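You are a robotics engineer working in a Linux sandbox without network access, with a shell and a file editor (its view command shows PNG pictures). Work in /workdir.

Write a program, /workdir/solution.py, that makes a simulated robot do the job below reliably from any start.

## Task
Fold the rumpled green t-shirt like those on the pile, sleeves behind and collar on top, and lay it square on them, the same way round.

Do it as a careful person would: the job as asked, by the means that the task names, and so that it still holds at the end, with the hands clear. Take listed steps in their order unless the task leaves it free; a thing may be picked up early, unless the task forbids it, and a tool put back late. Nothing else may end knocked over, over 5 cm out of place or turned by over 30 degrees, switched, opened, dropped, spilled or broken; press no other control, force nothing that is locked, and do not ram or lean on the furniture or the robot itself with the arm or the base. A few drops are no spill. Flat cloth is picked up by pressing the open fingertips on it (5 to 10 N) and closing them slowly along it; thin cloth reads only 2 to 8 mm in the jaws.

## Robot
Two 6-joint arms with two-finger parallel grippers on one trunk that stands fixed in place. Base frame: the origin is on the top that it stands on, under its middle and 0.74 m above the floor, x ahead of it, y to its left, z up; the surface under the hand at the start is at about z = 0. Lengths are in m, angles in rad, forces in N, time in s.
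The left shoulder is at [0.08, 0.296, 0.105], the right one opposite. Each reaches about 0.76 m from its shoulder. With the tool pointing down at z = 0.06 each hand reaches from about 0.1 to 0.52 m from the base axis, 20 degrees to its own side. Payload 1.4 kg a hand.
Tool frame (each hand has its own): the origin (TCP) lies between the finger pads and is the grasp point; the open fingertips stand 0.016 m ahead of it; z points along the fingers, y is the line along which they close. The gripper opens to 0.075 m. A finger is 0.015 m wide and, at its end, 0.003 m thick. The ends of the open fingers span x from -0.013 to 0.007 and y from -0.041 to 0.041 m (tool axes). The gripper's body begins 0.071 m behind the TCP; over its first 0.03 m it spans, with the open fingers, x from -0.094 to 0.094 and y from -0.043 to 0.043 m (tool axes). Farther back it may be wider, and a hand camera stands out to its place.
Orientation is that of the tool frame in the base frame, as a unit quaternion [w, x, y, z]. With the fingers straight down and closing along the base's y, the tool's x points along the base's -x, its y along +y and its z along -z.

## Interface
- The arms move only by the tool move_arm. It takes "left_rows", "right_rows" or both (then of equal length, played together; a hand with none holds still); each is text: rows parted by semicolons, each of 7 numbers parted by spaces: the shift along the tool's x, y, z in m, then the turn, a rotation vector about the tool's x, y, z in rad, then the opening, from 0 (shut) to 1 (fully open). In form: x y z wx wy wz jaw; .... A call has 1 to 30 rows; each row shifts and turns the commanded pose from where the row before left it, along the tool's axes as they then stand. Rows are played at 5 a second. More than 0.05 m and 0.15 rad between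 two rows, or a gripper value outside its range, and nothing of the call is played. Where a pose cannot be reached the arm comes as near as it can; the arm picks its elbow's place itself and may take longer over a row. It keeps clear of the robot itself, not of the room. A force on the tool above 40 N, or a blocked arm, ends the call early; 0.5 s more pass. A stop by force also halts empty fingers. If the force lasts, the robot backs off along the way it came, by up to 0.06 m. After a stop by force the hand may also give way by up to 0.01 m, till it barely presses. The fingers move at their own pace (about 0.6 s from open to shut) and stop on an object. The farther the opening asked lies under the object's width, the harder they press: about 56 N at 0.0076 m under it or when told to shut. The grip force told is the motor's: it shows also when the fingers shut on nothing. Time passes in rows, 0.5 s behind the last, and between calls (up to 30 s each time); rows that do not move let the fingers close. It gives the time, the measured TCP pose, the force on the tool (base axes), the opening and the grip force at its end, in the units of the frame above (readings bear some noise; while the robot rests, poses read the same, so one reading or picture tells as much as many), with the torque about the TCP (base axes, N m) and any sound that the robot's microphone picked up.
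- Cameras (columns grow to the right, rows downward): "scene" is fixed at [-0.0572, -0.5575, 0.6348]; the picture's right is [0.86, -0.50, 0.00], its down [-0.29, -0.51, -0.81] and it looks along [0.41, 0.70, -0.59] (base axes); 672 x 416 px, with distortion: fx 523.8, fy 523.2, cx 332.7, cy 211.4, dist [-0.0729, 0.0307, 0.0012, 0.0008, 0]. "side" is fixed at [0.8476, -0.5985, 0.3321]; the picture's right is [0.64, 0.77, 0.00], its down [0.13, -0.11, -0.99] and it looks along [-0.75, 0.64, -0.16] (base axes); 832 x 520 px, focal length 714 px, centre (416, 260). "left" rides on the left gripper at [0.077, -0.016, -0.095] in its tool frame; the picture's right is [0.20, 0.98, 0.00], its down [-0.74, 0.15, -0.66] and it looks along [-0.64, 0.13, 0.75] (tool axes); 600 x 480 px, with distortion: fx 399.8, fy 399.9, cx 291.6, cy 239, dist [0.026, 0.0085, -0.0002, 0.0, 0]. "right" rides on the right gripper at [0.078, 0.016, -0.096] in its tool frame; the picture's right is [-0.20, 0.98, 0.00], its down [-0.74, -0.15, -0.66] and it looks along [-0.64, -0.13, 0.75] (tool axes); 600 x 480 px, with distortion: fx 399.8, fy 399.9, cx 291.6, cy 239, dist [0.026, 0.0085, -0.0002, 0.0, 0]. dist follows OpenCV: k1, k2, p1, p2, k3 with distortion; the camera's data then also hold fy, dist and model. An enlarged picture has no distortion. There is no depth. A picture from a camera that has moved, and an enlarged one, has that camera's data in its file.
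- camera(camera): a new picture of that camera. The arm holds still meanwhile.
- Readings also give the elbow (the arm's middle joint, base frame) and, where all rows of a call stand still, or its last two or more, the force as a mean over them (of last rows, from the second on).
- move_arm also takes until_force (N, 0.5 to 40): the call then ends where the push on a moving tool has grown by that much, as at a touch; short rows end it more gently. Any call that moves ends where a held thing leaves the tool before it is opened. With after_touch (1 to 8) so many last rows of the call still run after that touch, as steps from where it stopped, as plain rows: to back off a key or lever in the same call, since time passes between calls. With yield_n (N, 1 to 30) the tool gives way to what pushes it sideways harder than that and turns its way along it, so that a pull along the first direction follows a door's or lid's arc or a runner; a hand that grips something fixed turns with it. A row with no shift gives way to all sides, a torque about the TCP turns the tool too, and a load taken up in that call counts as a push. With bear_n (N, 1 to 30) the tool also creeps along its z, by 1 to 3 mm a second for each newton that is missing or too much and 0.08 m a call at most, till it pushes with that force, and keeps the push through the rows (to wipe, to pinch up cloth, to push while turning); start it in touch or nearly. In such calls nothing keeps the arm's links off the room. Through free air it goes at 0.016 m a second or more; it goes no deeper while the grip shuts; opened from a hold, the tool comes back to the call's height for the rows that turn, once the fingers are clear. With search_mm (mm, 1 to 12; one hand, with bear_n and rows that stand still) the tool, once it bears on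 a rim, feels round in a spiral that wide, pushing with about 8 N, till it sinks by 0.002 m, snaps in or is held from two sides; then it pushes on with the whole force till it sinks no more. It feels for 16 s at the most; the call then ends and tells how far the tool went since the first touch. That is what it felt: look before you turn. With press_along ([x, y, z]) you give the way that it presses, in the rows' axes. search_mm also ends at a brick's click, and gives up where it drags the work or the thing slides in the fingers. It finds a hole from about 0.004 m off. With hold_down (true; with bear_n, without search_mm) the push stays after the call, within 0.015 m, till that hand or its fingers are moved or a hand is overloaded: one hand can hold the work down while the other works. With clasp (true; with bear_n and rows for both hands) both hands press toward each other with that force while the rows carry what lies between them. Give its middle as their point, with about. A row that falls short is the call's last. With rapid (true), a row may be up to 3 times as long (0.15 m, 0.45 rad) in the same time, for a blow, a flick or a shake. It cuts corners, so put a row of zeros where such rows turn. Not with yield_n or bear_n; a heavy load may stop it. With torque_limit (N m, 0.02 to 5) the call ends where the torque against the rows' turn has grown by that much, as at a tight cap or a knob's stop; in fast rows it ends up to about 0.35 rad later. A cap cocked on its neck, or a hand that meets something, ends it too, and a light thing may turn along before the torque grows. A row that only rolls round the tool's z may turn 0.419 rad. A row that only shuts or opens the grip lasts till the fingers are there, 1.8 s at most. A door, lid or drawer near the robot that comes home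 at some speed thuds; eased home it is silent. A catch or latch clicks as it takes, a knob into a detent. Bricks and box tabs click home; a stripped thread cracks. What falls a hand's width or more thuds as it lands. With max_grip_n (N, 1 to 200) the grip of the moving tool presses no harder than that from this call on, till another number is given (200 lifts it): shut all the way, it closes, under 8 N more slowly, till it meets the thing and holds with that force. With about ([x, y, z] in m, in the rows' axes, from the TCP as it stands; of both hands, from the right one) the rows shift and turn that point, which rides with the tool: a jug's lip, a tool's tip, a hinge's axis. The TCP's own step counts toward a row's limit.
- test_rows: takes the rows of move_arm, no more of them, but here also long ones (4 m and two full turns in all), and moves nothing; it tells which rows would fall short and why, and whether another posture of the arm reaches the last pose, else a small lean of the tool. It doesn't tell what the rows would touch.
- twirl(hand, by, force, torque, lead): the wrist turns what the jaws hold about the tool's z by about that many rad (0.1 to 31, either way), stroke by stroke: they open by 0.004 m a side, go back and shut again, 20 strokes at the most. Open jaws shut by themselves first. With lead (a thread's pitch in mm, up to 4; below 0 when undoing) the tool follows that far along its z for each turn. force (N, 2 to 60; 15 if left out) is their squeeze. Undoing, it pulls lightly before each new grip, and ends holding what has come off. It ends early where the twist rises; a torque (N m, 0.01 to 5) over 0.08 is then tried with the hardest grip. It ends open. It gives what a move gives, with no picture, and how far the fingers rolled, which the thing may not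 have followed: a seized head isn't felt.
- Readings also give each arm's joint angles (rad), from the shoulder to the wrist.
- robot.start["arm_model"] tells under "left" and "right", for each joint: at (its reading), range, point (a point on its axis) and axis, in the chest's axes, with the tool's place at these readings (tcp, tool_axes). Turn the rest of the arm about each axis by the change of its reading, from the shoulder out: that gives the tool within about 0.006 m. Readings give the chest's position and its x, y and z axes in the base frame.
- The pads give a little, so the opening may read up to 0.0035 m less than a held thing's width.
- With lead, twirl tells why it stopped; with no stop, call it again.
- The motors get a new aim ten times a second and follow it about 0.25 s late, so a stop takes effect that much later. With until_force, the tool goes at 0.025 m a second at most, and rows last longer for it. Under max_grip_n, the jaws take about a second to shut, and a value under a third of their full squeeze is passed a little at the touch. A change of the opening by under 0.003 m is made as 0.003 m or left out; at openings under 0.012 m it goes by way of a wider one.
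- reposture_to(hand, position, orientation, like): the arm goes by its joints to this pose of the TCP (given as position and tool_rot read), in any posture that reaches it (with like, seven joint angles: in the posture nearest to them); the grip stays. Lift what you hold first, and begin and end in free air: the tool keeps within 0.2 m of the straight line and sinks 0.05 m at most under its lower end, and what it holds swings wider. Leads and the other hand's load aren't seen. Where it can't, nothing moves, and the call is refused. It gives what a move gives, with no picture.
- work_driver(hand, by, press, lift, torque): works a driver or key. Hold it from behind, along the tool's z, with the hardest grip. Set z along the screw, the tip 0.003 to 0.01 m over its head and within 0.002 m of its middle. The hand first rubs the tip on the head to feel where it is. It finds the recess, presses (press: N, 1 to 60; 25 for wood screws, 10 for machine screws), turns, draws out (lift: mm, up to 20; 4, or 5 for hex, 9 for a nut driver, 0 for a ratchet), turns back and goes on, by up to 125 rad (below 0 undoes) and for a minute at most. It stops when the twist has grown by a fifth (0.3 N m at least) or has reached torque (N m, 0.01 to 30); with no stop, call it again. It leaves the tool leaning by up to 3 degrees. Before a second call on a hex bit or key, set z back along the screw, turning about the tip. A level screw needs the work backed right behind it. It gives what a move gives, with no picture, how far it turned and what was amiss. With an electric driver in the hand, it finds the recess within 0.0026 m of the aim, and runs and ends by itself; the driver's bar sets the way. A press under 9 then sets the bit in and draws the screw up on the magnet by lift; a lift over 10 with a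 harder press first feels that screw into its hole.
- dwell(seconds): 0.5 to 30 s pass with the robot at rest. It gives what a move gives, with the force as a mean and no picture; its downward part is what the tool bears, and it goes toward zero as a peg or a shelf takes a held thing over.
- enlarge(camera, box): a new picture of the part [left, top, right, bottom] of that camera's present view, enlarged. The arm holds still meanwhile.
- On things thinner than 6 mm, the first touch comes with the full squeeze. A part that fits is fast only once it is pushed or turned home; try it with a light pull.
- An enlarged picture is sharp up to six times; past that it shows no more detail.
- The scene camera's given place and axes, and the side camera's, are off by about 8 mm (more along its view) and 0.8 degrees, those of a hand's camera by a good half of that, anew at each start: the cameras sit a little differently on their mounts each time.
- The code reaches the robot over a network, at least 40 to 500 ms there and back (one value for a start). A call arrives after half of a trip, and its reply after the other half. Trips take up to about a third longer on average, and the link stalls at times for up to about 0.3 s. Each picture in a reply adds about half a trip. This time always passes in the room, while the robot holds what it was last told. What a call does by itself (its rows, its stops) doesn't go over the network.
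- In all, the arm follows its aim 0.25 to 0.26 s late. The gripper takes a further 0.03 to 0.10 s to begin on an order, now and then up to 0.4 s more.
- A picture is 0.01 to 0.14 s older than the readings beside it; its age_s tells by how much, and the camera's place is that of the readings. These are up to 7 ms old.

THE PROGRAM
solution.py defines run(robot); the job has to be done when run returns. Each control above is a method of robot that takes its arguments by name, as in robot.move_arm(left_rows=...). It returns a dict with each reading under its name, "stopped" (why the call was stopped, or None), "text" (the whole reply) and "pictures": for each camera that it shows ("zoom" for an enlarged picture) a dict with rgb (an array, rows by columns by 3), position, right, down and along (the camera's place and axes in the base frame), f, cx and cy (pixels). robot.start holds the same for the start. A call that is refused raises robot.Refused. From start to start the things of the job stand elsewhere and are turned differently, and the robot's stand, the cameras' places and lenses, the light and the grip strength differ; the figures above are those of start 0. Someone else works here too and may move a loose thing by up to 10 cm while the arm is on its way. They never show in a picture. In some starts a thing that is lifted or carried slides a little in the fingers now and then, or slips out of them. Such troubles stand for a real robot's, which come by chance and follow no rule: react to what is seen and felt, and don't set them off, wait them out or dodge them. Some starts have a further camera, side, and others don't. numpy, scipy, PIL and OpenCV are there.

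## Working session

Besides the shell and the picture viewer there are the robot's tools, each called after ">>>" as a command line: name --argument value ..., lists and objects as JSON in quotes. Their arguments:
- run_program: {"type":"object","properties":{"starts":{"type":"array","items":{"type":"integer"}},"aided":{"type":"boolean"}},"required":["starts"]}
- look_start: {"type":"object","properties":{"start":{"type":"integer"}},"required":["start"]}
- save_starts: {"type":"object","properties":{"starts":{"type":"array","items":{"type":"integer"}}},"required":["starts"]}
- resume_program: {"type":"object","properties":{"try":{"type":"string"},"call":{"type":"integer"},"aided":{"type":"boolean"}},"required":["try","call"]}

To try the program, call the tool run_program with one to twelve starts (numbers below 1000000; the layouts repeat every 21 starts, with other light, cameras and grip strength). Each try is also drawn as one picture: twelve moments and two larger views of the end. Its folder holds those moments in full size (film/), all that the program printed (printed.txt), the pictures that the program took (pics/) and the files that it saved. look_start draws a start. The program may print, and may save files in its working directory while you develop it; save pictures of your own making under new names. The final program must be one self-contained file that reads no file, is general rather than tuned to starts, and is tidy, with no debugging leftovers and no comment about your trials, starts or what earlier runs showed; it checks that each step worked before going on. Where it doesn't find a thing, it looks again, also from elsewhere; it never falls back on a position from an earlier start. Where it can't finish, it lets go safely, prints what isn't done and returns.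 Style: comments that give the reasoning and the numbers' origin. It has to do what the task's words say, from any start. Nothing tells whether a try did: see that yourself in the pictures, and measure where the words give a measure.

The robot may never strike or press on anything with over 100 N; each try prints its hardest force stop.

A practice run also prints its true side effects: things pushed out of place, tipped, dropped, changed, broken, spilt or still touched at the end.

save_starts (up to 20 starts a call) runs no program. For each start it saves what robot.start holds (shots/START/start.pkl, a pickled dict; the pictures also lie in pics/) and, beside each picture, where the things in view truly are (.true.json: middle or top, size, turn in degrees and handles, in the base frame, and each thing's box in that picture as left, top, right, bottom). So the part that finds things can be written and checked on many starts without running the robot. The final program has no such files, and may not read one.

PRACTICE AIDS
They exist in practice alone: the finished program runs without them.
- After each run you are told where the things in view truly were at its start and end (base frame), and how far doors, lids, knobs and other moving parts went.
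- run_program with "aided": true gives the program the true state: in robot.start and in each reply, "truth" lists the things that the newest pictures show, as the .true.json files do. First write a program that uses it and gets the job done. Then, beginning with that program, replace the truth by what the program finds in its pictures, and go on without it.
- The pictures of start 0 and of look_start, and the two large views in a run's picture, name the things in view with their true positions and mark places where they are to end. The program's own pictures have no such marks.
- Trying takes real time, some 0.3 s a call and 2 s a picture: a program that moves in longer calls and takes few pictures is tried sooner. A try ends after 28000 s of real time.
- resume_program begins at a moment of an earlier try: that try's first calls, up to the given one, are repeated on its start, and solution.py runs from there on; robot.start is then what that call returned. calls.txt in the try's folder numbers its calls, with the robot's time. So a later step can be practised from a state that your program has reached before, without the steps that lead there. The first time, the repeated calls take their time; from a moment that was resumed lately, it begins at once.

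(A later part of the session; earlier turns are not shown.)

```bash
cd /workdir && ls && cat mk.sh && wc -l src/*.py
```

```text
__pycache__
base.py
cal1.py
cal2.py
cal3.py
cal4.py
cal5.py
cal6.py
e1.py
e2.py
e3.py
e4.py
e5.py
e6.py
e7.py
e8.py
ends.py
keep
kin.py
lib.py
maps.py
meas.py
mk.sh
mock.py
opt.py
ortho.py
pics
res.py
runs
sheet.py
shots
show.py
solution.py
src
stacks.py
start0
t1.py
t14.py
t15.py
t16.py
t17.py
t18.py
t19.py
t2.py
t20.py
t21.py
t22.py
t23.py
t24.py
t25.py
t26.py
t27.py
t28.py
t29.py
v
variants.json
views.py
#!/bin/bash
cd /workdir; cat src/a_geometry.py src/b_motion.py src/c_vision.py src/d_map.py src/dev.py src/e_shapes.py src/f_job.py "$@" > solution.py; python -m py_compile solution.py
  142 src/a_geometry.py
  141 src/b_motion.py
  174 src/c_vision.py
  103 src/d_map.py
   75 src/dev.py
  116 src/e_shapes.py
  523 src/f_job.py
   11 src/z_dev.py
   26 src/z_pile.py
   12 src/z_spread.py
 1323 total
```

```bash
cd /workdir && cat src/a_geometry.py src/b_motion.py src/dev.py src/z_dev.py
```

```text
import re
from itertools import product

import cv2
import numpy as np
from scipy import ndimage
from scipy.optimize import nnls
from scipy.spatial import cKDTree
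from scipy.spatial.transform import Rotation

HANDS = ("left", "right")
SIDE = {"left": 1, "right": -1}
UP = np.array([0.0, 0.0, 1.0])
TIP = 0.016        # the fingertips stand this far ahead of the TCP
FULL_GAP = 0.075   # the gripper's whole opening


class Trouble(Exception):
    """A step did not work out."""


# ---------------------------------------------------------------- geometry

def vec(*numbers):
    return np.array(numbers, float)


def turn(rotvec):
    return cv2.Rodrigues(np.array(rotvec, float))[0]


def rotvec(matrix):
    return Rotation.from_matrix(matrix).as_rotvec()


def along(degrees):
    """The level unit vector with this heading."""
    return vec(np.cos(np.radians(degrees)), np.sin(np.radians(degrees)), 0)


def heading(v):
    return np.degrees(np.arctan2(v[1], v[0]))


def wrap(degrees):
    return (degrees + 180) % 360 - 180


def tool(yaw, lean=0.0, toward=0.0):
    """Fingers down, closing across the heading `yaw`; then the tips lean toward a heading."""
    down = turn(np.radians(yaw) * UP) @ np.diag([-1.0, 1.0, -1.0])
    return turn(np.radians(lean) * along(toward - 90)) @ down


class Arm:
    """One arm's kinematics, from the model that the robot gives."""

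    MOVING = [0, 1, 3, 4, 5, 6]   # the third of the seven readings belongs to no joint

    def __init__(self, model, chest):
        self.rest = np.array(model["at"])[self.MOVING]
        self.points = np.array(model["point"])[self.MOVING] + chest
        axes = np.array(model["axis"])[self.MOVING]
        self.axes = axes / np.linalg.norm(axes, axis=1, keepdims=True)
        self.tcp = np.array(model["tcp"]) + chest
        self.tool_axes = Rotation.from_matrix(np.array(model["tool_axes"]).T).as_matrix()
        # The margin keeps a trailing or sagging arm off its joints' ends.
        self.low, self.high = (np.array(model["range"])[self.MOVING] + [0.06, -0.06]).T
        # The elbow is straight at 0.24 rad; near there the arm stalls and misreads forces.
        self.low[2] = 0.62
        self.foot = self.points[0] * [1, 1, 0]
        self.offset = np.zeros(6)   # true joint angles less the readings
        self.mount = np.zeros(6)    # the camera's true turn and shift on its mount

    def chain(self, q):
        """The tool's place and axes, and each joint's place and axis."""
        rot, shift, points, axes = np.eye(3), np.zeros(3), [], []
        for point, axis, angle in zip(self.points, self.axes, q - self.rest):
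            points.append(rot @ point + shift)
            axes.append(rot @ axis)
            step = turn(axis * angle)
            shift = rot @ (point - step @ point) + shift
            rot = rot @ step
        return rot @ self.tcp + shift, rot @ self.tool_axes, np.array(points), np.array(axes)

    def pose(self, q):
        return self.chain(q)[:2]

    def within_reach(self, tip, axes):
        """The axes, leaned outward as far as a high or far place demands."""
        out = (tip - self.foot) * [1, 1, 0]
        reach = np.linalg.norm(out)
        lean = np.arctan2(axes[:, 2] @ out / reach, -axes[2, 2])
        # Seen from the side the arm is two links of 0.26 m from a shoulder at (0.02, 0.105),
        # and the fingertips hang 0.257 m under the wrist and 0.044 m nearer in.
        for need in np.arange(lean, max(lean, np.pi / 2) + 0.005, 0.01):
            wrist = complex(reach - 0.02, tip[2] - 0.105) + complex(0.044, 0.257) * np.exp(1j * need)
            if abs(wrist) < 0.49 and np.angle(wrist) - np.arccos(abs(wrist) / 0.52) < need + 0.07:
                break
        return turn((need - lean) * np.cross(out / reach, UP)) @ axes

    def reaches(self, tip, axes):
        return np.allclose(self.within_reach(tip, axes), axes)

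    def cramped(self, tip, axes):
        """Whether the camera, which stands 0.1 m out from the hand, comes near the arm's foot."""
        return np.linalg.norm((tip + axes @ vec(0.1, 0, -0.12) - self.foot)[:2]) < 0.135

    def level(self, tip, yaw, lean):
        """A pose with both fingertips equally high: it leans only about their closing line."""
        outward = np.sign(along(yaw) @ (tip - self.foot))
        for more in range(50):
            axes = tool(yaw, lean + outward * more, yaw)
            if self.reaches(tip, axes):
                break
        return tip, axes

    def solve(self, tip, axes, q):
        """True joint angles for the fingertips' pose, from the guess q; the lean gives way."""
        axes = self.within_reach(tip, axes)
        place = tip - TIP * axes[:, 2]
        weight = 0.02   # m per rad: the place counts far more than the lean
        low, high = self.low + self.offset, self.high + self.offset
        q = np.clip(q, low, high)
        for _ in range(40):
            p, rot, points, hinges = self.chain(q)
            error = np.r_[place - p, weight * rotvec(axes @ rot.T)]
            jacobian = np.r_[np.cross(hinges, p - points).T, weight * hinges.T]
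            free = np.ones(6, bool)
            for _ in range(3):
                j = jacobian * free
                step = np.linalg.solve(j.T @ j + 2e-5 * np.eye(6), j.T @ error)
                stuck = ((q <= low) & (step < 0)) | ((q >= high) & (step > 0))
                if not stuck.any():
                    break
                free &= ~stuck
            size = np.abs(step).max()
            q = np.clip(q + step * 0.3 / max(size, 0.3), low, high)
            if size < 1e-3:
                break
        return q


# ---------------------------------------------------------------- moving

def raised(poses, by):
    return {h: (tip + by * UP, axes) for h, (tip, axes) in poses.items()}


class Hands:
    """Moves the fingertips in true coordinates, through the robot's relative rows."""

    def __init__(self, robot):
        self.robot, self.now = robot, robot.start
        chest = np.array(self.now["chest position"])
        self.arms = {h: Arm(self.now["arm_model"][h], chest) for h in HANDS}
        # Rows count along the commanded axes, so these are tracked; the commanded place is
        # taken from the reading at each call, which cancels the soft joints' sag.
        self.aimed = {h: self.read_pose(h)[1] for h in HANDS}
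        self.jaw = {h: 1.0 for h in HANDS}

    def readings(self, hand):
        return np.array(self.now[hand + "_joint angles"])[Arm.MOVING]

    def joints(self, hand):
        return self.readings(hand) + self.arms[hand].offset

    def read_pose(self, hand):
        w, x, y, z = self.now[hand + "_tool_rot"]
        return np.array(self.now[hand + "_position"]), Rotation.from_quat([x, y, z, w]).as_matrix()

    def pose(self, hand):
        """The fingertips' true place and the tool's true axes."""
        place, axes = self.arms[hand].pose(self.joints(hand))
        return place + TIP * axes[:, 2], axes

    def gap(self, hand):
        return self.now[hand + "_finger_gap"]

    def call(self, rows, **options):
        """One call of move_arm; a stop leaves the command where the tool is."""
        self.now = self.robot.move_arm(**options, **{
            h + "_rows": ";".join(" ".join(f"{x:.5f}" for x in row) for row in rows[h])
            for h in rows})
        short = [float(x) for x in re.findall(r"short by ([0-9.]+) m", self.now["text"])]
        if self.now["stopped"] or max(short, default=0) > 0.02:
            self.aimed.update({h: self.read_pose(h)[1] for h in rows})
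            raise Trouble(self.now["stopped"] or "a pose was out of reach")

    def play(self, paths, **options):
        """Play equally long lists of true joint angles, in rows of under 0.05 m and 0.15 rad."""
        last = {h: (self.read_pose(h)[0], self.aimed[h]) for h in paths}
        rows = {h: [] for h in paths}
        for step in zip(*paths.values()):
            goal = {h: self.arms[h].pose(q - self.arms[h].offset) for h, q in zip(paths, step)}
            shift = {h: goal[h][0] - last[h][0] for h in paths}
            swing = {h: rotvec(last[h][1].T @ goal[h][1]) for h in paths}
            parts = 1 + int(max(max(np.linalg.norm(shift[h]) / 0.049,
                                    np.linalg.norm(swing[h]) / 0.148) for h in paths))
            for h in paths:
                rows[h] += [[*(shift[h] @ last[h][1] @ turn(swing[h] * k / parts) / parts),
                             *(swing[h] / parts), self.jaw[h]] for k in range(parts)]
            last = goal
        self.aimed.update({h: last[h][1] for h in paths})
        for first in range(0, len(next(iter(rows.values()))), 30):
            self.call({h: rows[h][first:first + 30] for h in rows}, **options)

    def move(self, *waypoints, pace=0.04, **options):
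        """Straight lines through waypoints {hand: (fingertips, axes)}, pace metres a row."""
        last = {h: self.pose(h) for h in waypoints[0]}
        paths = {h: [self.joints(h)] for h in last}
        for goal in waypoints:
            swing = {h: rotvec(last[h][1].T @ goal[h][1]) for h in last}
            steps = 1 + int(max(max(np.linalg.norm(goal[h][0] - last[h][0]) / pace,
                                    np.linalg.norm(swing[h]) / 0.13) for h in last))
            for share in np.arange(1, steps + 1) / steps:
                for h in last:
                    axes = last[h][1] @ turn(swing[h] * share)
                    tip = last[h][0] + (goal[h][0] - last[h][0]) * share
                    paths[h].append(self.arms[h].solve(tip, axes, paths[h][-1]))
            last = goal
        self.play({h: path[1:] for h, path in paths.items()}, **options)

    def swing(self, goals):
        """Go to true joint angles {hand: q} by the joints, which never meets a joint's end."""
        steps = 1
        for h, q in goals.items():
            poses = [self.arms[h].pose(a) for a in np.linspace(self.joints(h), q, 9)]
            steps = max([steps] + [8 * max(np.linalg.norm(a[0] - b[0]) / 0.046,
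                                           np.linalg.norm(rotvec(a[1].T @ b[1])) / 0.14)
                                   for a, b in zip(poses, poses[1:])])
        self.play({h: np.linspace(self.joints(h), q, int(steps) + 2)[1:] for h, q in goals.items()})

    def swing_to(self, goals):
        """Go to poses {hand: (fingertips, axes)} by the joints."""
        self.swing({h: self.arms[h].solve(tip, axes, self.guess(h, tip, axes))
                    for h, (tip, axes) in goals.items()})

    def guess(self, hand, tip, axes):
        """Of a few plain postures that face the place, the one whose tool is turned most alike."""
        arm = self.arms[hand]
        postures = [vec(0, 0, 1.6, 1.3, 1.57, roll) for roll in (-1.6, -0.8, 0, 0.8, 1.6)]
        for q in postures:
            q[0] = np.radians(heading(tip - arm.foot)) * arm.axes[0, 2]
        return min(postures, key=lambda q: np.linalg.norm(rotvec(arm.pose(q)[1].T @ axes)))

    def settle(self, goals):
        """Friction leaves the tool some millimetres short: add what is missing, twice at most."""
        for _ in range(2):
            if all(np.linalg.norm(self.pose(h)[0] - tip) < 0.003 for h, (tip, _) in goals.items()):
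                return
            self.move(goals)

    def rise(self, hands, by):
        self.move(raised({h: self.pose(h) for h in hands}, by))

    def stand(self, hands, rows=1, **options):
        self.call({h: [[0, 0, 0, 0, 0, 0, self.jaw[h]]] * rows for h in hands}, **options)

    def set_jaws(self, hands, gap):
        """The jaws go to this gap in the next move."""
        self.jaw.update({h: gap / FULL_GAP for h in hands})

    def bearing(self, hand, force):
        """The options of move_arm that keep the hand pressing straight down."""
        return {"bear_n": force, "press_along": [float(x) for x in -UP @ self.aimed[hand]]}

    def press(self, hand, z, force):
        """Creep down from just above the level z until the fingertips bear on what lies there."""
        for _ in range(9):
            before = self.pose(hand)[0][2]
            self.stand([hand], 4, **self.bearing(hand, force))
            tip = self.pose(hand)[0]
            if before - 0.002 < tip[2] < z + 0.02:
                return tip
        raise Trouble("the fingers did not come to rest where they should")

    def picture(self, hand):
        return self.readings(hand), self.robot.camera(camera=hand)["pictures"][hand]

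    def view(self, hand):
        return View(self.arms[hand], *self.picture(hand))


# ---- development only
import time, pickle, glob, json
say=_print=print; _LOG=[]
def log(*a):
    if not _LOG: _LOG.append(open('log.txt','w'))
    _print(*a,file=_LOG[0],flush=True)
class Spy:
    def __init__(s,r):
        s.r=r; s.start=r.start; s.n=0; s.Refused=r.Refused; s.truth=None; s.tl=''; s.pl=''
    def __getattr__(s,name):
        def f(**kw):
            t=time.time(); L=getattr(s.r,name)(**kw); s.n+=1
            if 'clock' in L:
                hs=[h for h in HANDS if h+'_rows' in kw]; n=kw[hs[0]+'_rows'].count(';')+1 if hs else 0
                o={k:v for k,v in kw.items() if 'rows' not in k and k!='press_along'}
                log(f"[{s.n}] {time.time()-t:.0f}s t={L['clock']} n={n} {o or ''} {(L['stopped'] or '')[:90]}",*[f"| {h[0]} {(s.H.pose(h)[0]*1e3).round().astype(int) if 0 else (true_tip(s.H,L,h)*1e3).round().astype(int)} F{np.round(L[h+'_wrist_force']).astype(int)} g{L[h+'_finger_gap']*1e3:.1f}/{L[h+'_grasp_force']:.0f}" for h in hs])
                for l in L['text'].split('\n'):
                    if not l.startswith(('left_','right_','chest','clock','stopped')) and 'joints allow' not in l and 'so far' not in l: log('     >>',l[:250])
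                e=np.array(L['left_elbow'])
                if e[1]-e[0]>0.45: log('     !! left elbow',e)
            if 'truth' in L:
                T=L['truth']; T=T['things'] if isinstance(T,dict) else T
                for th in T:
                    if th['name']=='green t-shirt': s.truth=th; s.tl=f"c {(np.array(th['corners'])*1e3).round().astype(int).tolist()} own {(np.array(th['own_corners'])*1e3).round().astype(int).tolist()} neck {(np.array(th['neck'])*1e3).round().astype(int).tolist()} open {th['lies_open']} top {th['top_z']} mid {(np.array(th['centre'])*1e3).round().astype(int).tolist()}"
                ps=[t for t in T if t['name'].startswith('folded')]
                if ps: s.both={int(t['centre'][2]>0.02):[round(t['centre'][0]*1e3),round(t['centre'][1]*1e3),round(t['yaw']+90)] for t in ps}
                if ps: t=max(ps,key=lambda t:t['centre'][2]); s.pl=f" pile {[round(t['centre'][0]*1e3),round(t['centre'][1]*1e3),t['yaw']]}" if t['centre'][2]>0.02 else s.pl
            return L
        return f
def true_tip(H,L,h):
    p,R=H.arms[h].pose(np.array(L[h+'_joint angles'])[Arm.MOVING]+H.arms[h].offset); return p+TIP*R[:,2]
def snap(H,cams,tag):
    for c in cams.split():
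        if c=='side' and 'side' not in H.robot.start.get('pictures',{}): continue
        p=H.robot.camera(camera=c)['pictures'][c]; cv2.imwrite(f'p_{H.robot.n:03d}_{c}_{tag}.jpg',p['rgb'][...,::-1])
    log('   ',tag,H.robot.tl+H.robot.pl)
def draw(H,m,tag,marks=(),lines=()):
    im=np.ascontiguousarray(m.rgb[...,::-1]); k=2; im=cv2.resize(im,None,fx=k,fy=k,interpolation=cv2.INTER_CUBIC)
    px=lambda p:(int(((p[1]-MAP_Y[0])/CELL+0.5)*k),int(((p[0]-MAP_X[0])/CELL+0.5)*k))
    for x in np.arange(0,0.8,0.1):
        for y in np.arange(-0.7,0.51,0.1): cv2.circle(im,px((x,y)),1,(255,255,0),-1)
    for p in marks: cv2.circle(im,px(p),4,(0,0,255),-1)
    for l in lines: cv2.polylines(im,[np.array([px(p) for p in l])],False,(0,255,255),1,cv2.LINE_AA)
    cv2.imwrite(f'm_{H.robot.n:03d}_{tag}.jpg',im[::-1,::-1]); log('   ',tag,H.robot.tl+H.robot.pl)
def which_start(robot):
    p=robot.start['pictures']['scene']['position']
    for f in glob.glob('/workdir/shots/*/pics/000_scene.json'):
        if np.abs(np.array(json.load(open(f))['position'])-p).max()<1e-3: return int(f.split('/')[3])
    return -1

def save_state(J,**kw):
    H=J.hands; kw={k:(('F',v.origin,v.yaw) if isinstance(v,Frame) else v) for k,v in kw.items()}
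    pickle.dump(dict(arms={h:a.__dict__ for h,a in H.arms.items()},aimed=H.aimed,jaw=H.jaw,now={k:v for k,v in H.now.items() if k not in('pictures','truth')},kw=kw),open(f'state_{H.robot.n}.pkl','wb')); say('state',H.robot.n)
def load_state(robot,f):
    D=pickle.load(open(f,'rb')); robot=Spy(robot); robot.start=pickle.load(open('/workdir/shots/2/start.pkl','rb')); J=Job(robot); H=robot.H=J.hands
    for h in HANDS: H.arms[h].__dict__.update(D['arms'][h])
    H.aimed,H.jaw,H.now=D['aimed'],D['jaw'],D['now']
    return J,{k:(Frame(*v[1:]) if isinstance(v,tuple) and isinstance(v[0],str) else v) for k,v in D['kw'].items()}
def resume_state(robot):
    """find the saved state that fits robot.start (a hand picture or readings) and the variant for it"""
    best=None
    for f in glob.glob('/workdir/runs/*/state_*.pkl'):
        n=pickle.load(open(f,'rb'))['now']
        if 'left_position' in robot.start: d=sum(np.abs(np.array(n[h+'_position'])-robot.start[h+'_position']).sum() for h in HANDS)
        else:
            h,p=next(iter(robot.start['pictures'].items())); w,x,y,z=n[h+'_tool_rot']
            d=np.linalg.norm(np.array(n[h+'_position'])+Rotation.from_quat([x,y,z,w]).apply([.0775,-.016*SIDE[h],-.0955])-p['position'])
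        if best is None or d<best[0]: best=(d,f)
    J,kw=load_state(robot,best[1]); key=best[1].split('/')[3]
    V=json.load(open('/workdir/variants.json')); v={**V.get('all',{}),**V.get(key,{})}
    say(key,round(best[0],4),v)
    return J,kw,v

def box(F,l=0.229,w=0.189): return [F(a*l/2,b*w/2) for a,b in ((1,1),(1,-1),(-1,-1),(-1,1),(1,1))]
def inspect(J, P, tag='end', z=0.052):
    H = J.hands; H.jaw['right'] = 1.0; log('   ', tag, H.robot.tl + H.robot.pl)
    if tag == 'home': return
    H.swing({'right': vec(-0.9, -0.3, 1.6, 1.4, 1.4, 0.6)}); snap(H, 'scene', tag + 'pic')
_run = run; _Job = Job
def Job(robot):
    J = _Job(robot); robot.H = J.hands; return J
def run(robot):
    robot = Spy(robot); k = which_start(robot)
    V = json.load(open('/workdir/variants.json')); v = {**V.get('all', {}), **V.get(str(k), {})}; globals().update(v)
    _run(robot)
```

```bash
cd /workdir && cat src/f_job.py | head -420
```

```text
# ---------------------------------------------------------------- pushing the pile

PUSH_GAP = 0.005        # the finger's leading edge stands this far ahead of its middle
PUSH_CLEARANCE = 0.008  # of the fingertips over the table: a moving arm sags by half of that
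SHORTEST_PUSH = 0.035   # a shorter one does little more than close the gap to the pile


class Push:
    """A push on one edge of the pile, `facing` degrees from the way that its collar points.

    The fingers are too slippery to push askew: the pile goes square to that edge while it turns.
    """

    def __init__(self, start, facing, length, spin):
        self.start, self.facing, self.length, self.spin = start, facing, length, spin

    def course(self, share):
        return self.start.yaw + self.facing + share * self.spin

    def pile(self, share=1):
        """Where the pile lies after this share of the push's arc."""
        chord = share * self.length * np.sinc(share * self.spin / 360)
        return Frame(self.start.origin + chord * along(self.course(share / 2)),
                     self.start.yaw + share * self.spin)

    def poses(self, arm):
        """The hand's way at the table's level, or None if the arm cannot go it."""
        depth, breadth = np.roll([PILE_LENGTH, PILE_WIDTH], self.facing // 90)
        # The arc's curvature is the push's lever over the square of the pile's friction radius,
        # 0.115 m. Both fingers, 0.04 m from the hand's middle, stay 0.02 m inside the corners.
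        lever = np.clip(-0.115 ** 2 * np.radians(self.spin) / self.length,
                        0.06 - breadth / 2, breadth / 2 - 0.06)
        shares = np.linspace(0, 1, 7)
        tips = [Frame(self.pile(k).origin, self.course(k))(-depth / 2 - PUSH_GAP, lever)
                for k in shares]
        # The fingers are upright on the camera's side and slope on the other, where the hand
        # leans back as far as its body allows. The wrist rolls 115 degrees either way, and that
        # decides which side leads.
        inward = abs(wrap(self.course(0.5) - heading(tips[3] - arm.foot))) > 100
        poses = []
        for tip, share in zip(tips, shares):
            yaw = self.course(share) + 180 * inward
            axes = tool(yaw, 5 if inward else 36, yaw)
            out = tip - arm.foot
            if (np.linalg.norm(out) < 0.21 or abs(wrap(yaw - heading(out))) > 108
                    or arm.cramped(tip, axes) or not arm.reaches(tip, axes)):
                return None
            poses.append((tip, axes))
        return poses


def next_push(arm, pile, goal):
    """The first of up to three pushes that bring the pile to the goal; None if none helps."""
    way, spin = goal.origin - pile.origin, wrap(goal.yaw - pile.yaw)

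    def miss(frame):   # a degree moves the pile's edges by 1.5 mm
        return (np.linalg.norm(goal.origin - frame.origin)
                + 0.0015 * abs(wrap(goal.yaw - frame.yaw)))

    def strays(frame):   # from the straight way, along which the table is known to be free
        off = frame.origin - pile.origin
        return np.linalg.norm(off - way * np.clip(off @ way / (way @ way + 1e-9), 0, 1))

    def chain(facings, lengths, spins):
        pushes = []
        for push in zip(facings, lengths, spins):
            pushes.append(Push(pushes[-1].pile() if pushes else pile, *push))
        return pushes

    plans = []
    for count in (1, 2, 3):
        splits = [split for split in product(range(7), repeat=count) if sum(split) <= 6]
        for facings, sixths in product(product((-90, 0, 90, 180), repeat=count), splits):
            spins = spin * np.array(sixths) / 6
            # The tightest arcs in metres a degree: the long edges give a longer lever.
            least = np.abs(spins) * np.where(np.array(facings) % 180, 0.0027, 0.0046)
            least = np.maximum(least, SHORTEST_PUSH)
            chords = np.transpose([push.pile().origin - push.start.origin
                                   for push in chain(facings, np.ones(count), spins)])
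            lengths = least + nnls(chords, way - chords @ least)[0]
            pushes = chain(facings, lengths, spins)
            if max(strays(push.pile()) for push in pushes) < 0.08:
                # Each push, and each centimetre of it, brings errors of its own.
                plans.append((miss(pushes[-1].pile()) + 0.012 * count + 0.06 * sum(lengths), pushes))
    for cost, pushes in sorted(plans, key=lambda plan: plan[0]):
        if cost < miss(pile) and all(push.poses(arm) for push in pushes):
            say('plan', round(cost, 3), [(p.facing, round(p.length * 1e3), round(p.spin)) for p in pushes]) #DEV
            return pushes[0]
    return None


# ---------------------------------------------------------------- the job

# Postures, as joint angles; they serve both arms, whose joints are mirrored.
PARK = vec(-0.3, -0.6, 1.6, 1.4, 1.4, 0.6)     # drawn back, out of the other hand's way and view
NEAR = vec(0.1, -0.8, 1.75, 1.44, 0.8, 1.9)    # these two show the arm's half of the table
FAR = vec(0.35, -0.1, 1.15, 1.44, 0.95, 1.9)
# A joint's offset shows only if the joint turns between views, so these differ in all joints.
SURVEY_POSTURES = [NEAR, vec(0.22, -0.4, 1.42, 1.44, 0.85, 1.95),
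                   vec(0.8, -0.4, 1.76, 1.45, 1.2, 0.6), vec(1.2, 0.1, 1.25, 1.44, 2.3, -1.95)]
# These are like the poses that pinch: the left hand's fingertips, yaw and lean.
SURVEY_POSES = [((0.3, 0.17, 0.135), -90, 0), ((0.22, 0.05, 0.135), -10, 0),
                ((0.33, 0.1, 0.09), -100, 10)]

LEAST_HELD = 0.0012   # one pinched layer reads 0.0014 m in the jaws

# The cross fold lies a little under half the length, so the collar's half covers the hem.
HALF_FOLD = 0.204
# Its way, as s, z and the hands' tilt: up till both halves hang, then back and down at
# 45 degrees, the way that hanging cloth lies down without sliding.
HALF_PATH = [(0.10, 0.15, 15), (0.25, 0.22, 52), (0.20, 0.19, 48), (0.11, 0.135, 40),
             (0.008, 0.016, 28)]
# The side folds bulge by 0.006 m, so they are made that far inside the pile's edges.
SIDE_FOLD = 0.088
# Their way over the pile, as t, height and tilt: the right sleeve touches down and is laid out
# to the right; with the pile's width still hanging, the hands turn back and lay that over it.
SIDE_PATH = [(0.07, 0.35, 52), (0.07, 0.315, 50), (-0.073, 0.172, 35), (-0.01, 0.145, 30),
             (0.04, 0.075, 35), (0.078, 0.022, 42)]


def overhead(arm, point):
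    """The posture that holds the camera 0.4 m above a point, with a free view straight down."""
    # With these wrist angles the camera stands 0.128 m aside of the arm's plane and 0.34 m out,
    # and the 0.264 m upper arm tilts to carry it nearer or farther.
    out = (point - arm.foot)[:2]
    aside = np.arcsin(min(0.128 / np.linalg.norm(out), 0.8))
    tilt = np.arcsin(np.clip((np.linalg.norm(out) * np.cos(aside) - 0.34) / 0.264, -0.7, 0.6))
    swivel = np.radians(heading(out)) * arm.axes[0, 2] - aside
    return vec(swivel, tilt, 1.31 - tilt, 1.45, 1.15, 1.95)


def tilted(axes, degrees, toward):
    """The axes with the fingertips tilted toward a heading."""
    return turn(np.radians(degrees) * along(toward - 90)) @ axes


class Job:
    def __init__(self, robot):
        self.hands = Hands(robot)
        self.arms = self.hands.arms
        self.home = self.pile = None   # where the pile belongs, and where it was last seen

    # ------------------------------------------------------------ looking

    def survey(self):
        """Look at the table from many postures, and calibrate the arms on the cloth's outline."""
        hands = self.hands
        for _ in range(3):
            shots = {h: [] for h in HANDS}
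            hands.swing({h: PARK for h in HANDS})
            for h in HANDS:
                for posture in SURVEY_POSTURES:
                    hands.swing({h: posture})
                    shots[h].append(hands.picture(h))
                for (x, y, z), yaw, lean in SURVEY_POSES:
                    yaw *= SIDE[h]
                    hands.swing_to({h: (vec(x, SIDE[h] * y, z), tool(yaw, lean, yaw))})
                    shots[h].append(hands.picture(h))
                hands.swing({h: PARK})
                self.arms[h].in_picture = own_hand([picture for _, picture in shots[h]])
            views = [View(self.arms[h], *shot) for h in HANDS for shot in shots[h]]
            confirmed = calibrate(views)
            log("confirmed", confirmed.round(2)) #DEV
            # The views disagree if something was moved meanwhile.
            if np.percentile(confirmed, 15) > 0.45:
                return Map(views)
        raise Trouble("the cameras' views do not agree")

    def look(self):
        """A map of the table between the arms."""
        hands, views = self.hands, []
        hands.set_jaws(HANDS, FULL_GAP)
        for h, other in (HANDS[::-1], HANDS):
            for posture in (NEAR, FAR):
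                hands.swing({h: posture, other: PARK})
                views.append(hands.view(h))
        return Map(views)

    def look_down(self, point, z, fold=None):
        """The map from straight above the piece of cloth nearest to the point, and that piece.

        The halved shirt, which lies beyond the frame `fold`, is left out.
        """
        hands = self.hands
        hands.set_jaws(HANDS, FULL_GAP)
        for _ in range(3):
            views = []
            for aside in (-0.15, 0.15):   # each of the two shows what a finger hides in the other
                posture = overhead(self.arms["right"], point) + vec(0, 0, 0, 0, aside, 0)
                hands.swing({"right": posture, "left": PARK})
                views.append(hands.view("right"))
            scene = Map(views, z)
            if fold:   # cast on this higher level, its edge seems up to 0.025 m nearer
                scene.cloth &= fold.local(scene.points)[..., 0] < -0.025
            piece = min(scene.pieces(), key=lambda mask: np.linalg.norm(scene.middle(mask) - point))
            point, before = scene.middle(piece), point
            if np.linalg.norm((point - before)[:2]) < 0.03:
                break
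        return scene, piece

    def find_pile(self, guesses, fold):
        """Find the bare pile: at the guesses, or else all round the right arm."""
        around = [self.arms["right"].foot + 0.38 * along(yaw) for yaw in (0, -35, -70)]
        for guess in guesses + around:
            try:
                scene, piece = self.look_down(guess, PILE_TOP - 0.004, fold)   # edges are rounded
            except Trouble:
                continue
            frame, length, width = find_rectangle(scene.outline(piece))
            printed = print_of(scene, piece)
            log("pile", frame.origin.round(3), round(frame.yaw), round(length, 3), round(width, 3), len(printed)); draw(self.hands, scene, 'pile', [], [box(frame, length, width)]) #DEV
            if abs(length - PILE_LENGTH) < 0.045 > abs(width - PILE_WIDTH) and len(printed) > 30:
                # The print lies on the half away from the collar.
                yaw = wrap(frame.yaw + 180 * (frame.local(printed)[:, 0].mean() > 0))
                self.pile = Frame(frame.origin + NECKLINE / 2 * along(yaw), yaw)
                return
        raise Trouble("the pile cannot be found")

    def find_stack(self, guess):
        """Find the pile with the shirt on it, turned about as the guess is; returns the outline."""
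        scene, piece = self.look_down(guess.origin, PILE_TOP + 0.008)
        outline = scene.outline(piece)
        frame, length, width = find_rectangle(outline, guess.yaw)
        self.pile = Frame(frame(NECKLINE / 2), frame.yaw)
        say("stack", (self.pile.origin[:2] * 1e3).round(), round(frame.yaw), round(length, 3), round(width, 3), self.hands.robot.pl); draw(self.hands, scene, 'stack', [], [box(guess)]) #DEV
        return outline

    # ------------------------------------------------------------ handling cloth

    def pinch(self, scene, grips, opening):
        """Pick up the cloth at grips {hand: (point, axes)}, where the map shows it."""
        hands = self.hands
        hands.swing_to(raised(grips, 0.10))
        if any(scene.differs(Map([hands.view(h)]), grips[h][0]) for h in HANDS):
            raise Trouble("the shirt has been moved")
        empty = dict(grips)
        for force in (8, 10, 10):
            hands.set_jaws(empty, opening)
            above = raised(empty, 0.018)
            hands.move(above)
            hands.settle(above)
            for h, (point, axes) in empty.items():
                hands.press(h, point[2], force)
                drift = (hands.pose(h)[0] - point) * [1, 1, 0]
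                if np.linalg.norm(drift) > 0.007:   # the soft joints stray alike a second time
                    hands.rise([h], 0.03)
                    hands.move({h: (above[h][0] - drift, axes)})
                    hands.press(h, point[2], force)
            log('   pinch miss', {h: ((hands.pose(h)[0] - grips[h][0]) * 1e3).round() for h in empty}) #DEV
            # Under a set force the jaws shut slowly, which gathers the cloth, and hold evenly.
            hands.set_jaws(empty, 0)
            hands.stand(empty, max_grip_n=25)
            # Pressing has left the command below the table; this takes it back before the lift.
            hands.rise(empty, 0.035)
            log('gaps', *[hands.gap(h) for h in HANDS]) #DEV
            empty = {h: grips[h] for h in empty if hands.gap(h) < LEAST_HELD}
            if not empty:
                return
        raise Trouble("the fingers did not get hold of the cloth")

    def carry(self, *waypoints, pace):
        self.hands.move(*waypoints, pace=pace)
        if min(self.hands.gap(h) for h in HANDS) < LEAST_HELD:
            raise Trouble("the cloth slipped out of the fingers")

    def release(self, then):
        """Open a little, draw the fingers out along their length, and go on to the poses `then`."""
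        hands = self.hands
        hands.set_jaws(HANDS, 0.022)
        hands.stand(HANDS)
        poses = {h: hands.pose(h) for h in HANDS}
        hands.move({h: (tip - 0.04 * axes[:, 2], axes) for h, (tip, axes) in poses.items()},
                   then, pace=0.025)

    def spread(self, scene):
        """Hang the shirt by its shoulders, so that it falls smooth, and lay it out, hem first."""
        shoulders = find_shoulders(scene)
        facing = heading(shoulders["left"] - shoulders["right"]) - 90
        yaws, grips = {}, {}
        for h, arm in self.arms.items():
            # The hands are turned 45 degrees to each other's side, which keeps their bodies apart.
            # Far out they have to face along their arms, and close in they turn the camera aside.
            out = shoulders[h] - arm.foot
            usual = np.clip(facing - SIDE[h] * 45, -90, 33 if h == "left" else 120)
            for aside in (0, 15, -15, 30, -30, 45, -45, 60):
                yaws[h] = heading(out) if np.linalg.norm(out) > 0.5 else usual + aside
                grips[h] = arm.level(shoulders[h], yaws[h], 15)
                if not arm.cramped(*grips[h]):
                    break
        self.pinch(scene, grips, 0.03)

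        def held(middle, z, yaw, left_most):
            """The hands turn with the shirt, as far as their wrists and cameras let them."""
            poses = {}
            for h in HANDS:
                tip = Frame(middle, yaw)(0, GRIP_T[h], z)
                own = np.clip(yaws[h] + yaw - facing, -90, left_most if h == "left" else 120)
                poses[h] = tip, tool(own, 15, heading(tip - self.arms[h].foot))
            return poses

        # Up to where the hem hangs free, and round to the start of the lay. The left camera
        # clears the robot's mast there at a yaw of -58 degrees, and its own arm elsewhere at 33.
        middle = (shoulders["left"] + shoulders["right"] + vec(0.66, 0, 0)) / 4
        spin = FLAT.yaw - facing
        self.carry(raised(grips, 0.08), held(middle, 0.28, facing, 33),
                   held((0.35, -0.03), 0.45, facing + 0.15 * spin, -58), pace=0.045)
        self.carry(held((0.32, -0.13), 0.44, facing + 0.66 * spin, -58),
                   held(FLAT.origin, 0.425, FLAT.yaw, -58), pace=0.03)
        self.hands.stand(HANDS, 10)   # two swings of the hem, which has to land quietly
        end = GRIP_S + 0.008          # the little extra draws the cloth taut
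        self.carry(*[held(FLAT(end * share), 0.39 - 0.375 * share, FLAT.yaw,
                          np.interp(share, [0.25, 1], [-58, 33]))
                     for share in np.linspace(0, 1, 5)], pace=0.035)
        self.release(held(FLAT(end - 0.02), 0.12, FLAT.yaw, 33))

    def halve(self, scene):
        """Lift the shirt across its middle and lay it so that the hem's half trails underneath."""
        lay = Lay(scene)
        s, t = 0.018 if lay.halved else HALF_FOLD, 0.132   # the fingers stay inside the edges
        # The jaws close along the shirt, so that what they gather runs along the fold.
        yaw = {"left": -108, "right": -78}
        grips = {h: self.arms[h].level(lay.frame(s, SIDE[h] * t), lay.frame.yaw + yaw[h], 24)
                 for h in HANDS}
        self.pinch(scene, grips, 0.03)

        def held(s, z, tilt):   # 3 mm wider each side, for a taut and straight fold
            return {h: (HALVED(s, SIDE[h] * (t + 0.003), z),
                        tilted(tool(HALVED.yaw + yaw[h], 16, HALVED.yaw + yaw[h]), tilt, HALVED.yaw))
                    for h in HANDS}

        self.carry(*[held(*point) for point in HALF_PATH[:2]], pace=0.03)
        self.carry(*[held(*point) for point in HALF_PATH[2:]], pace=0.022)
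        self.release(held(0.04, 0.12, 15))

    def fold_sides(self, scene):
        """Lift the halved shirt along its left fold line and lay it on the pile in a Z.

        Both sides with their sleeves come to lie underneath, and the collar on top.
        """
        lay, pile = Lay(scene), self.pile
        # Just inside the shoulder and the cross fold; the cameras point away from each other.
        at = {"left": 0.186, "right": 0.022}
        yaw, lean = {"left": -180, "right": 14}, {"left": 11, "right": 23}
        grips = {h: self.arms[h].level(lay.frame(at[h], SIDE_FOLD, CLOTH_Z),
                                       lay.frame.yaw + yaw[h], lean[h]) for h in HANDS}
        self.pinch(scene, grips, 0.055)   # a wide pinch gathers all four layers

        def held(frame, t, z, tilt):
            return {h: (frame(at[h] - lay.length / 2 + SIDE[h] * 0.002, t, PILE_TOP + z),
                        tilted(tool(frame.yaw + yaw[h], 16, frame.yaw + yaw[h]), tilt, frame.yaw - 90))
                    for h in HANDS}

        middle = Frame(lay.frame(lay.length / 2), lay.frame.yaw)
        self.carry(held(middle, 0.04, 0.12, 20), held(middle, 0, 0.345, 50),
                   held(pile, *SIDE_PATH[0]), pace=0.03)
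        self.hands.stand(HANDS, 10)   # the sleeve swings out
        self.carry(*[held(pile, *point) for point in SIDE_PATH[1:3]], pace=0.02)
        self.carry(*[held(pile, *point) for point in SIDE_PATH[3:]], pace=0.018)
        self.release(held(pile, 0.09, 0.15, 22))

    def pat(self):
        """Pat the folds down with the open fingers, along both edges and then along the middle."""
        way = []
        for t, s in product((-0.065, 0.065, 0), (-0.055, -0.02, 0.04)):
            way += [{"right": self.arms["right"].level(self.pile(s, t, PILE_TOP + z),
                                                       self.pile.yaw - 90, 10)}
                    for z in (0.07, 0.012, 0.012, 0.07)]   # twelve layers are 0.012 m thick
        self.hands.set_jaws(["right"], FULL_GAP)
        self.hands.swing({"left": PARK})
        self.hands.swing_to(raised(way[0], 0.05))
        self.hands.move(*way, pace=0.03)
        self.hands.rise(["right"], 0.06)

    # ------------------------------------------------------------ moving the pile

    def slide(self, goal):
        """Slide the bare pile, with the right hand's open fingertips pressing on its middle."""
        hands, pile, foot = self.hands, self.pile, self.arms["right"].foot
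        way, spin = goal.origin - pile.origin, wrap(goal.yaw - pile.yaw)
        out = heading(pile.origin + goal.origin - 2 * foot)
        if np.linalg.norm(way) > 0.06:
            stops = [way + 0.025 * along(heading(way))]   # the dragging arm trails by this much
        else:
            # Two fingertips turn the pile only while it slides, a degree in 5 mm, and a little
            # less than the hand turns. So on the spot it is rubbed to and fro.
            spin = 1.2 * spin + np.clip(2 * spin, -8, 8)
            stroke = np.clip(0.0025 * abs(spin), 0.04, 0.08)
            stops = [way - stroke * along(out), way + 0.012 * along(out)]
        nearest = min(np.linalg.norm(pile.origin - foot), np.linalg.norm(goal.origin - foot))
        axes = tool(out - spin / 2, np.interp(nearest, [0.27, 0.36], [0, 18]), out - spin / 2)
        top = {"right": (pile(0, 0, PILE_TOP), axes)}
        hands.swing_to(raised(top, 0.09))
        hands.move(raised(top, 0.02))
        hands.settle(raised(top, 0.02))
        tip = hands.press("right", PILE_TOP, 8)
        turns = np.radians(spin) * np.arange(1, len(stops) + 1) / len(stops)
        self.pile = goal
        hands.move(*[{"right": (tip + stop, turn(angle * UP) @ axes)}
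                     for stop, angle in zip(stops, turns)], pace=0.016, **hands.bearing("right", 8))
        hands.rise(["right"], 0.09)

    def push(self, push):
        """Push the loaded pile from the side, since pressing on top would rumple the shirt."""
        hands = self.hands
        poses = [{"right": pose} for pose in push.poses(self.arms["right"])]
        tip, axes = poses[0]["right"]
        ready = {"right": (tip - 0.03 * along(push.course(0)), axes)}
        hands.swing_to(raised(ready, 0.14))
        hands.move(raised(ready, 0.025))
        # The height is read up to 6 mm wrong, so it is taken from a touch on the table.
        height = hands.press("right", 0, 4)[2] + PUSH_CLEARANCE
        hands.rise(["right"], 0.02)
        hands.settle(raised(ready, height))
        log('   height', height, hands.pose('right')[0]) #DEV
        hands.move(*[raised(pose, height) for pose in poses], pace=0.014)
        tip, axes = hands.pose("right")
        clear = {"right": (tip - 0.03 * along(push.course(1)) + 0.015 * UP, axes)}
        hands.move(clear, raised(clear, 0.11))
```

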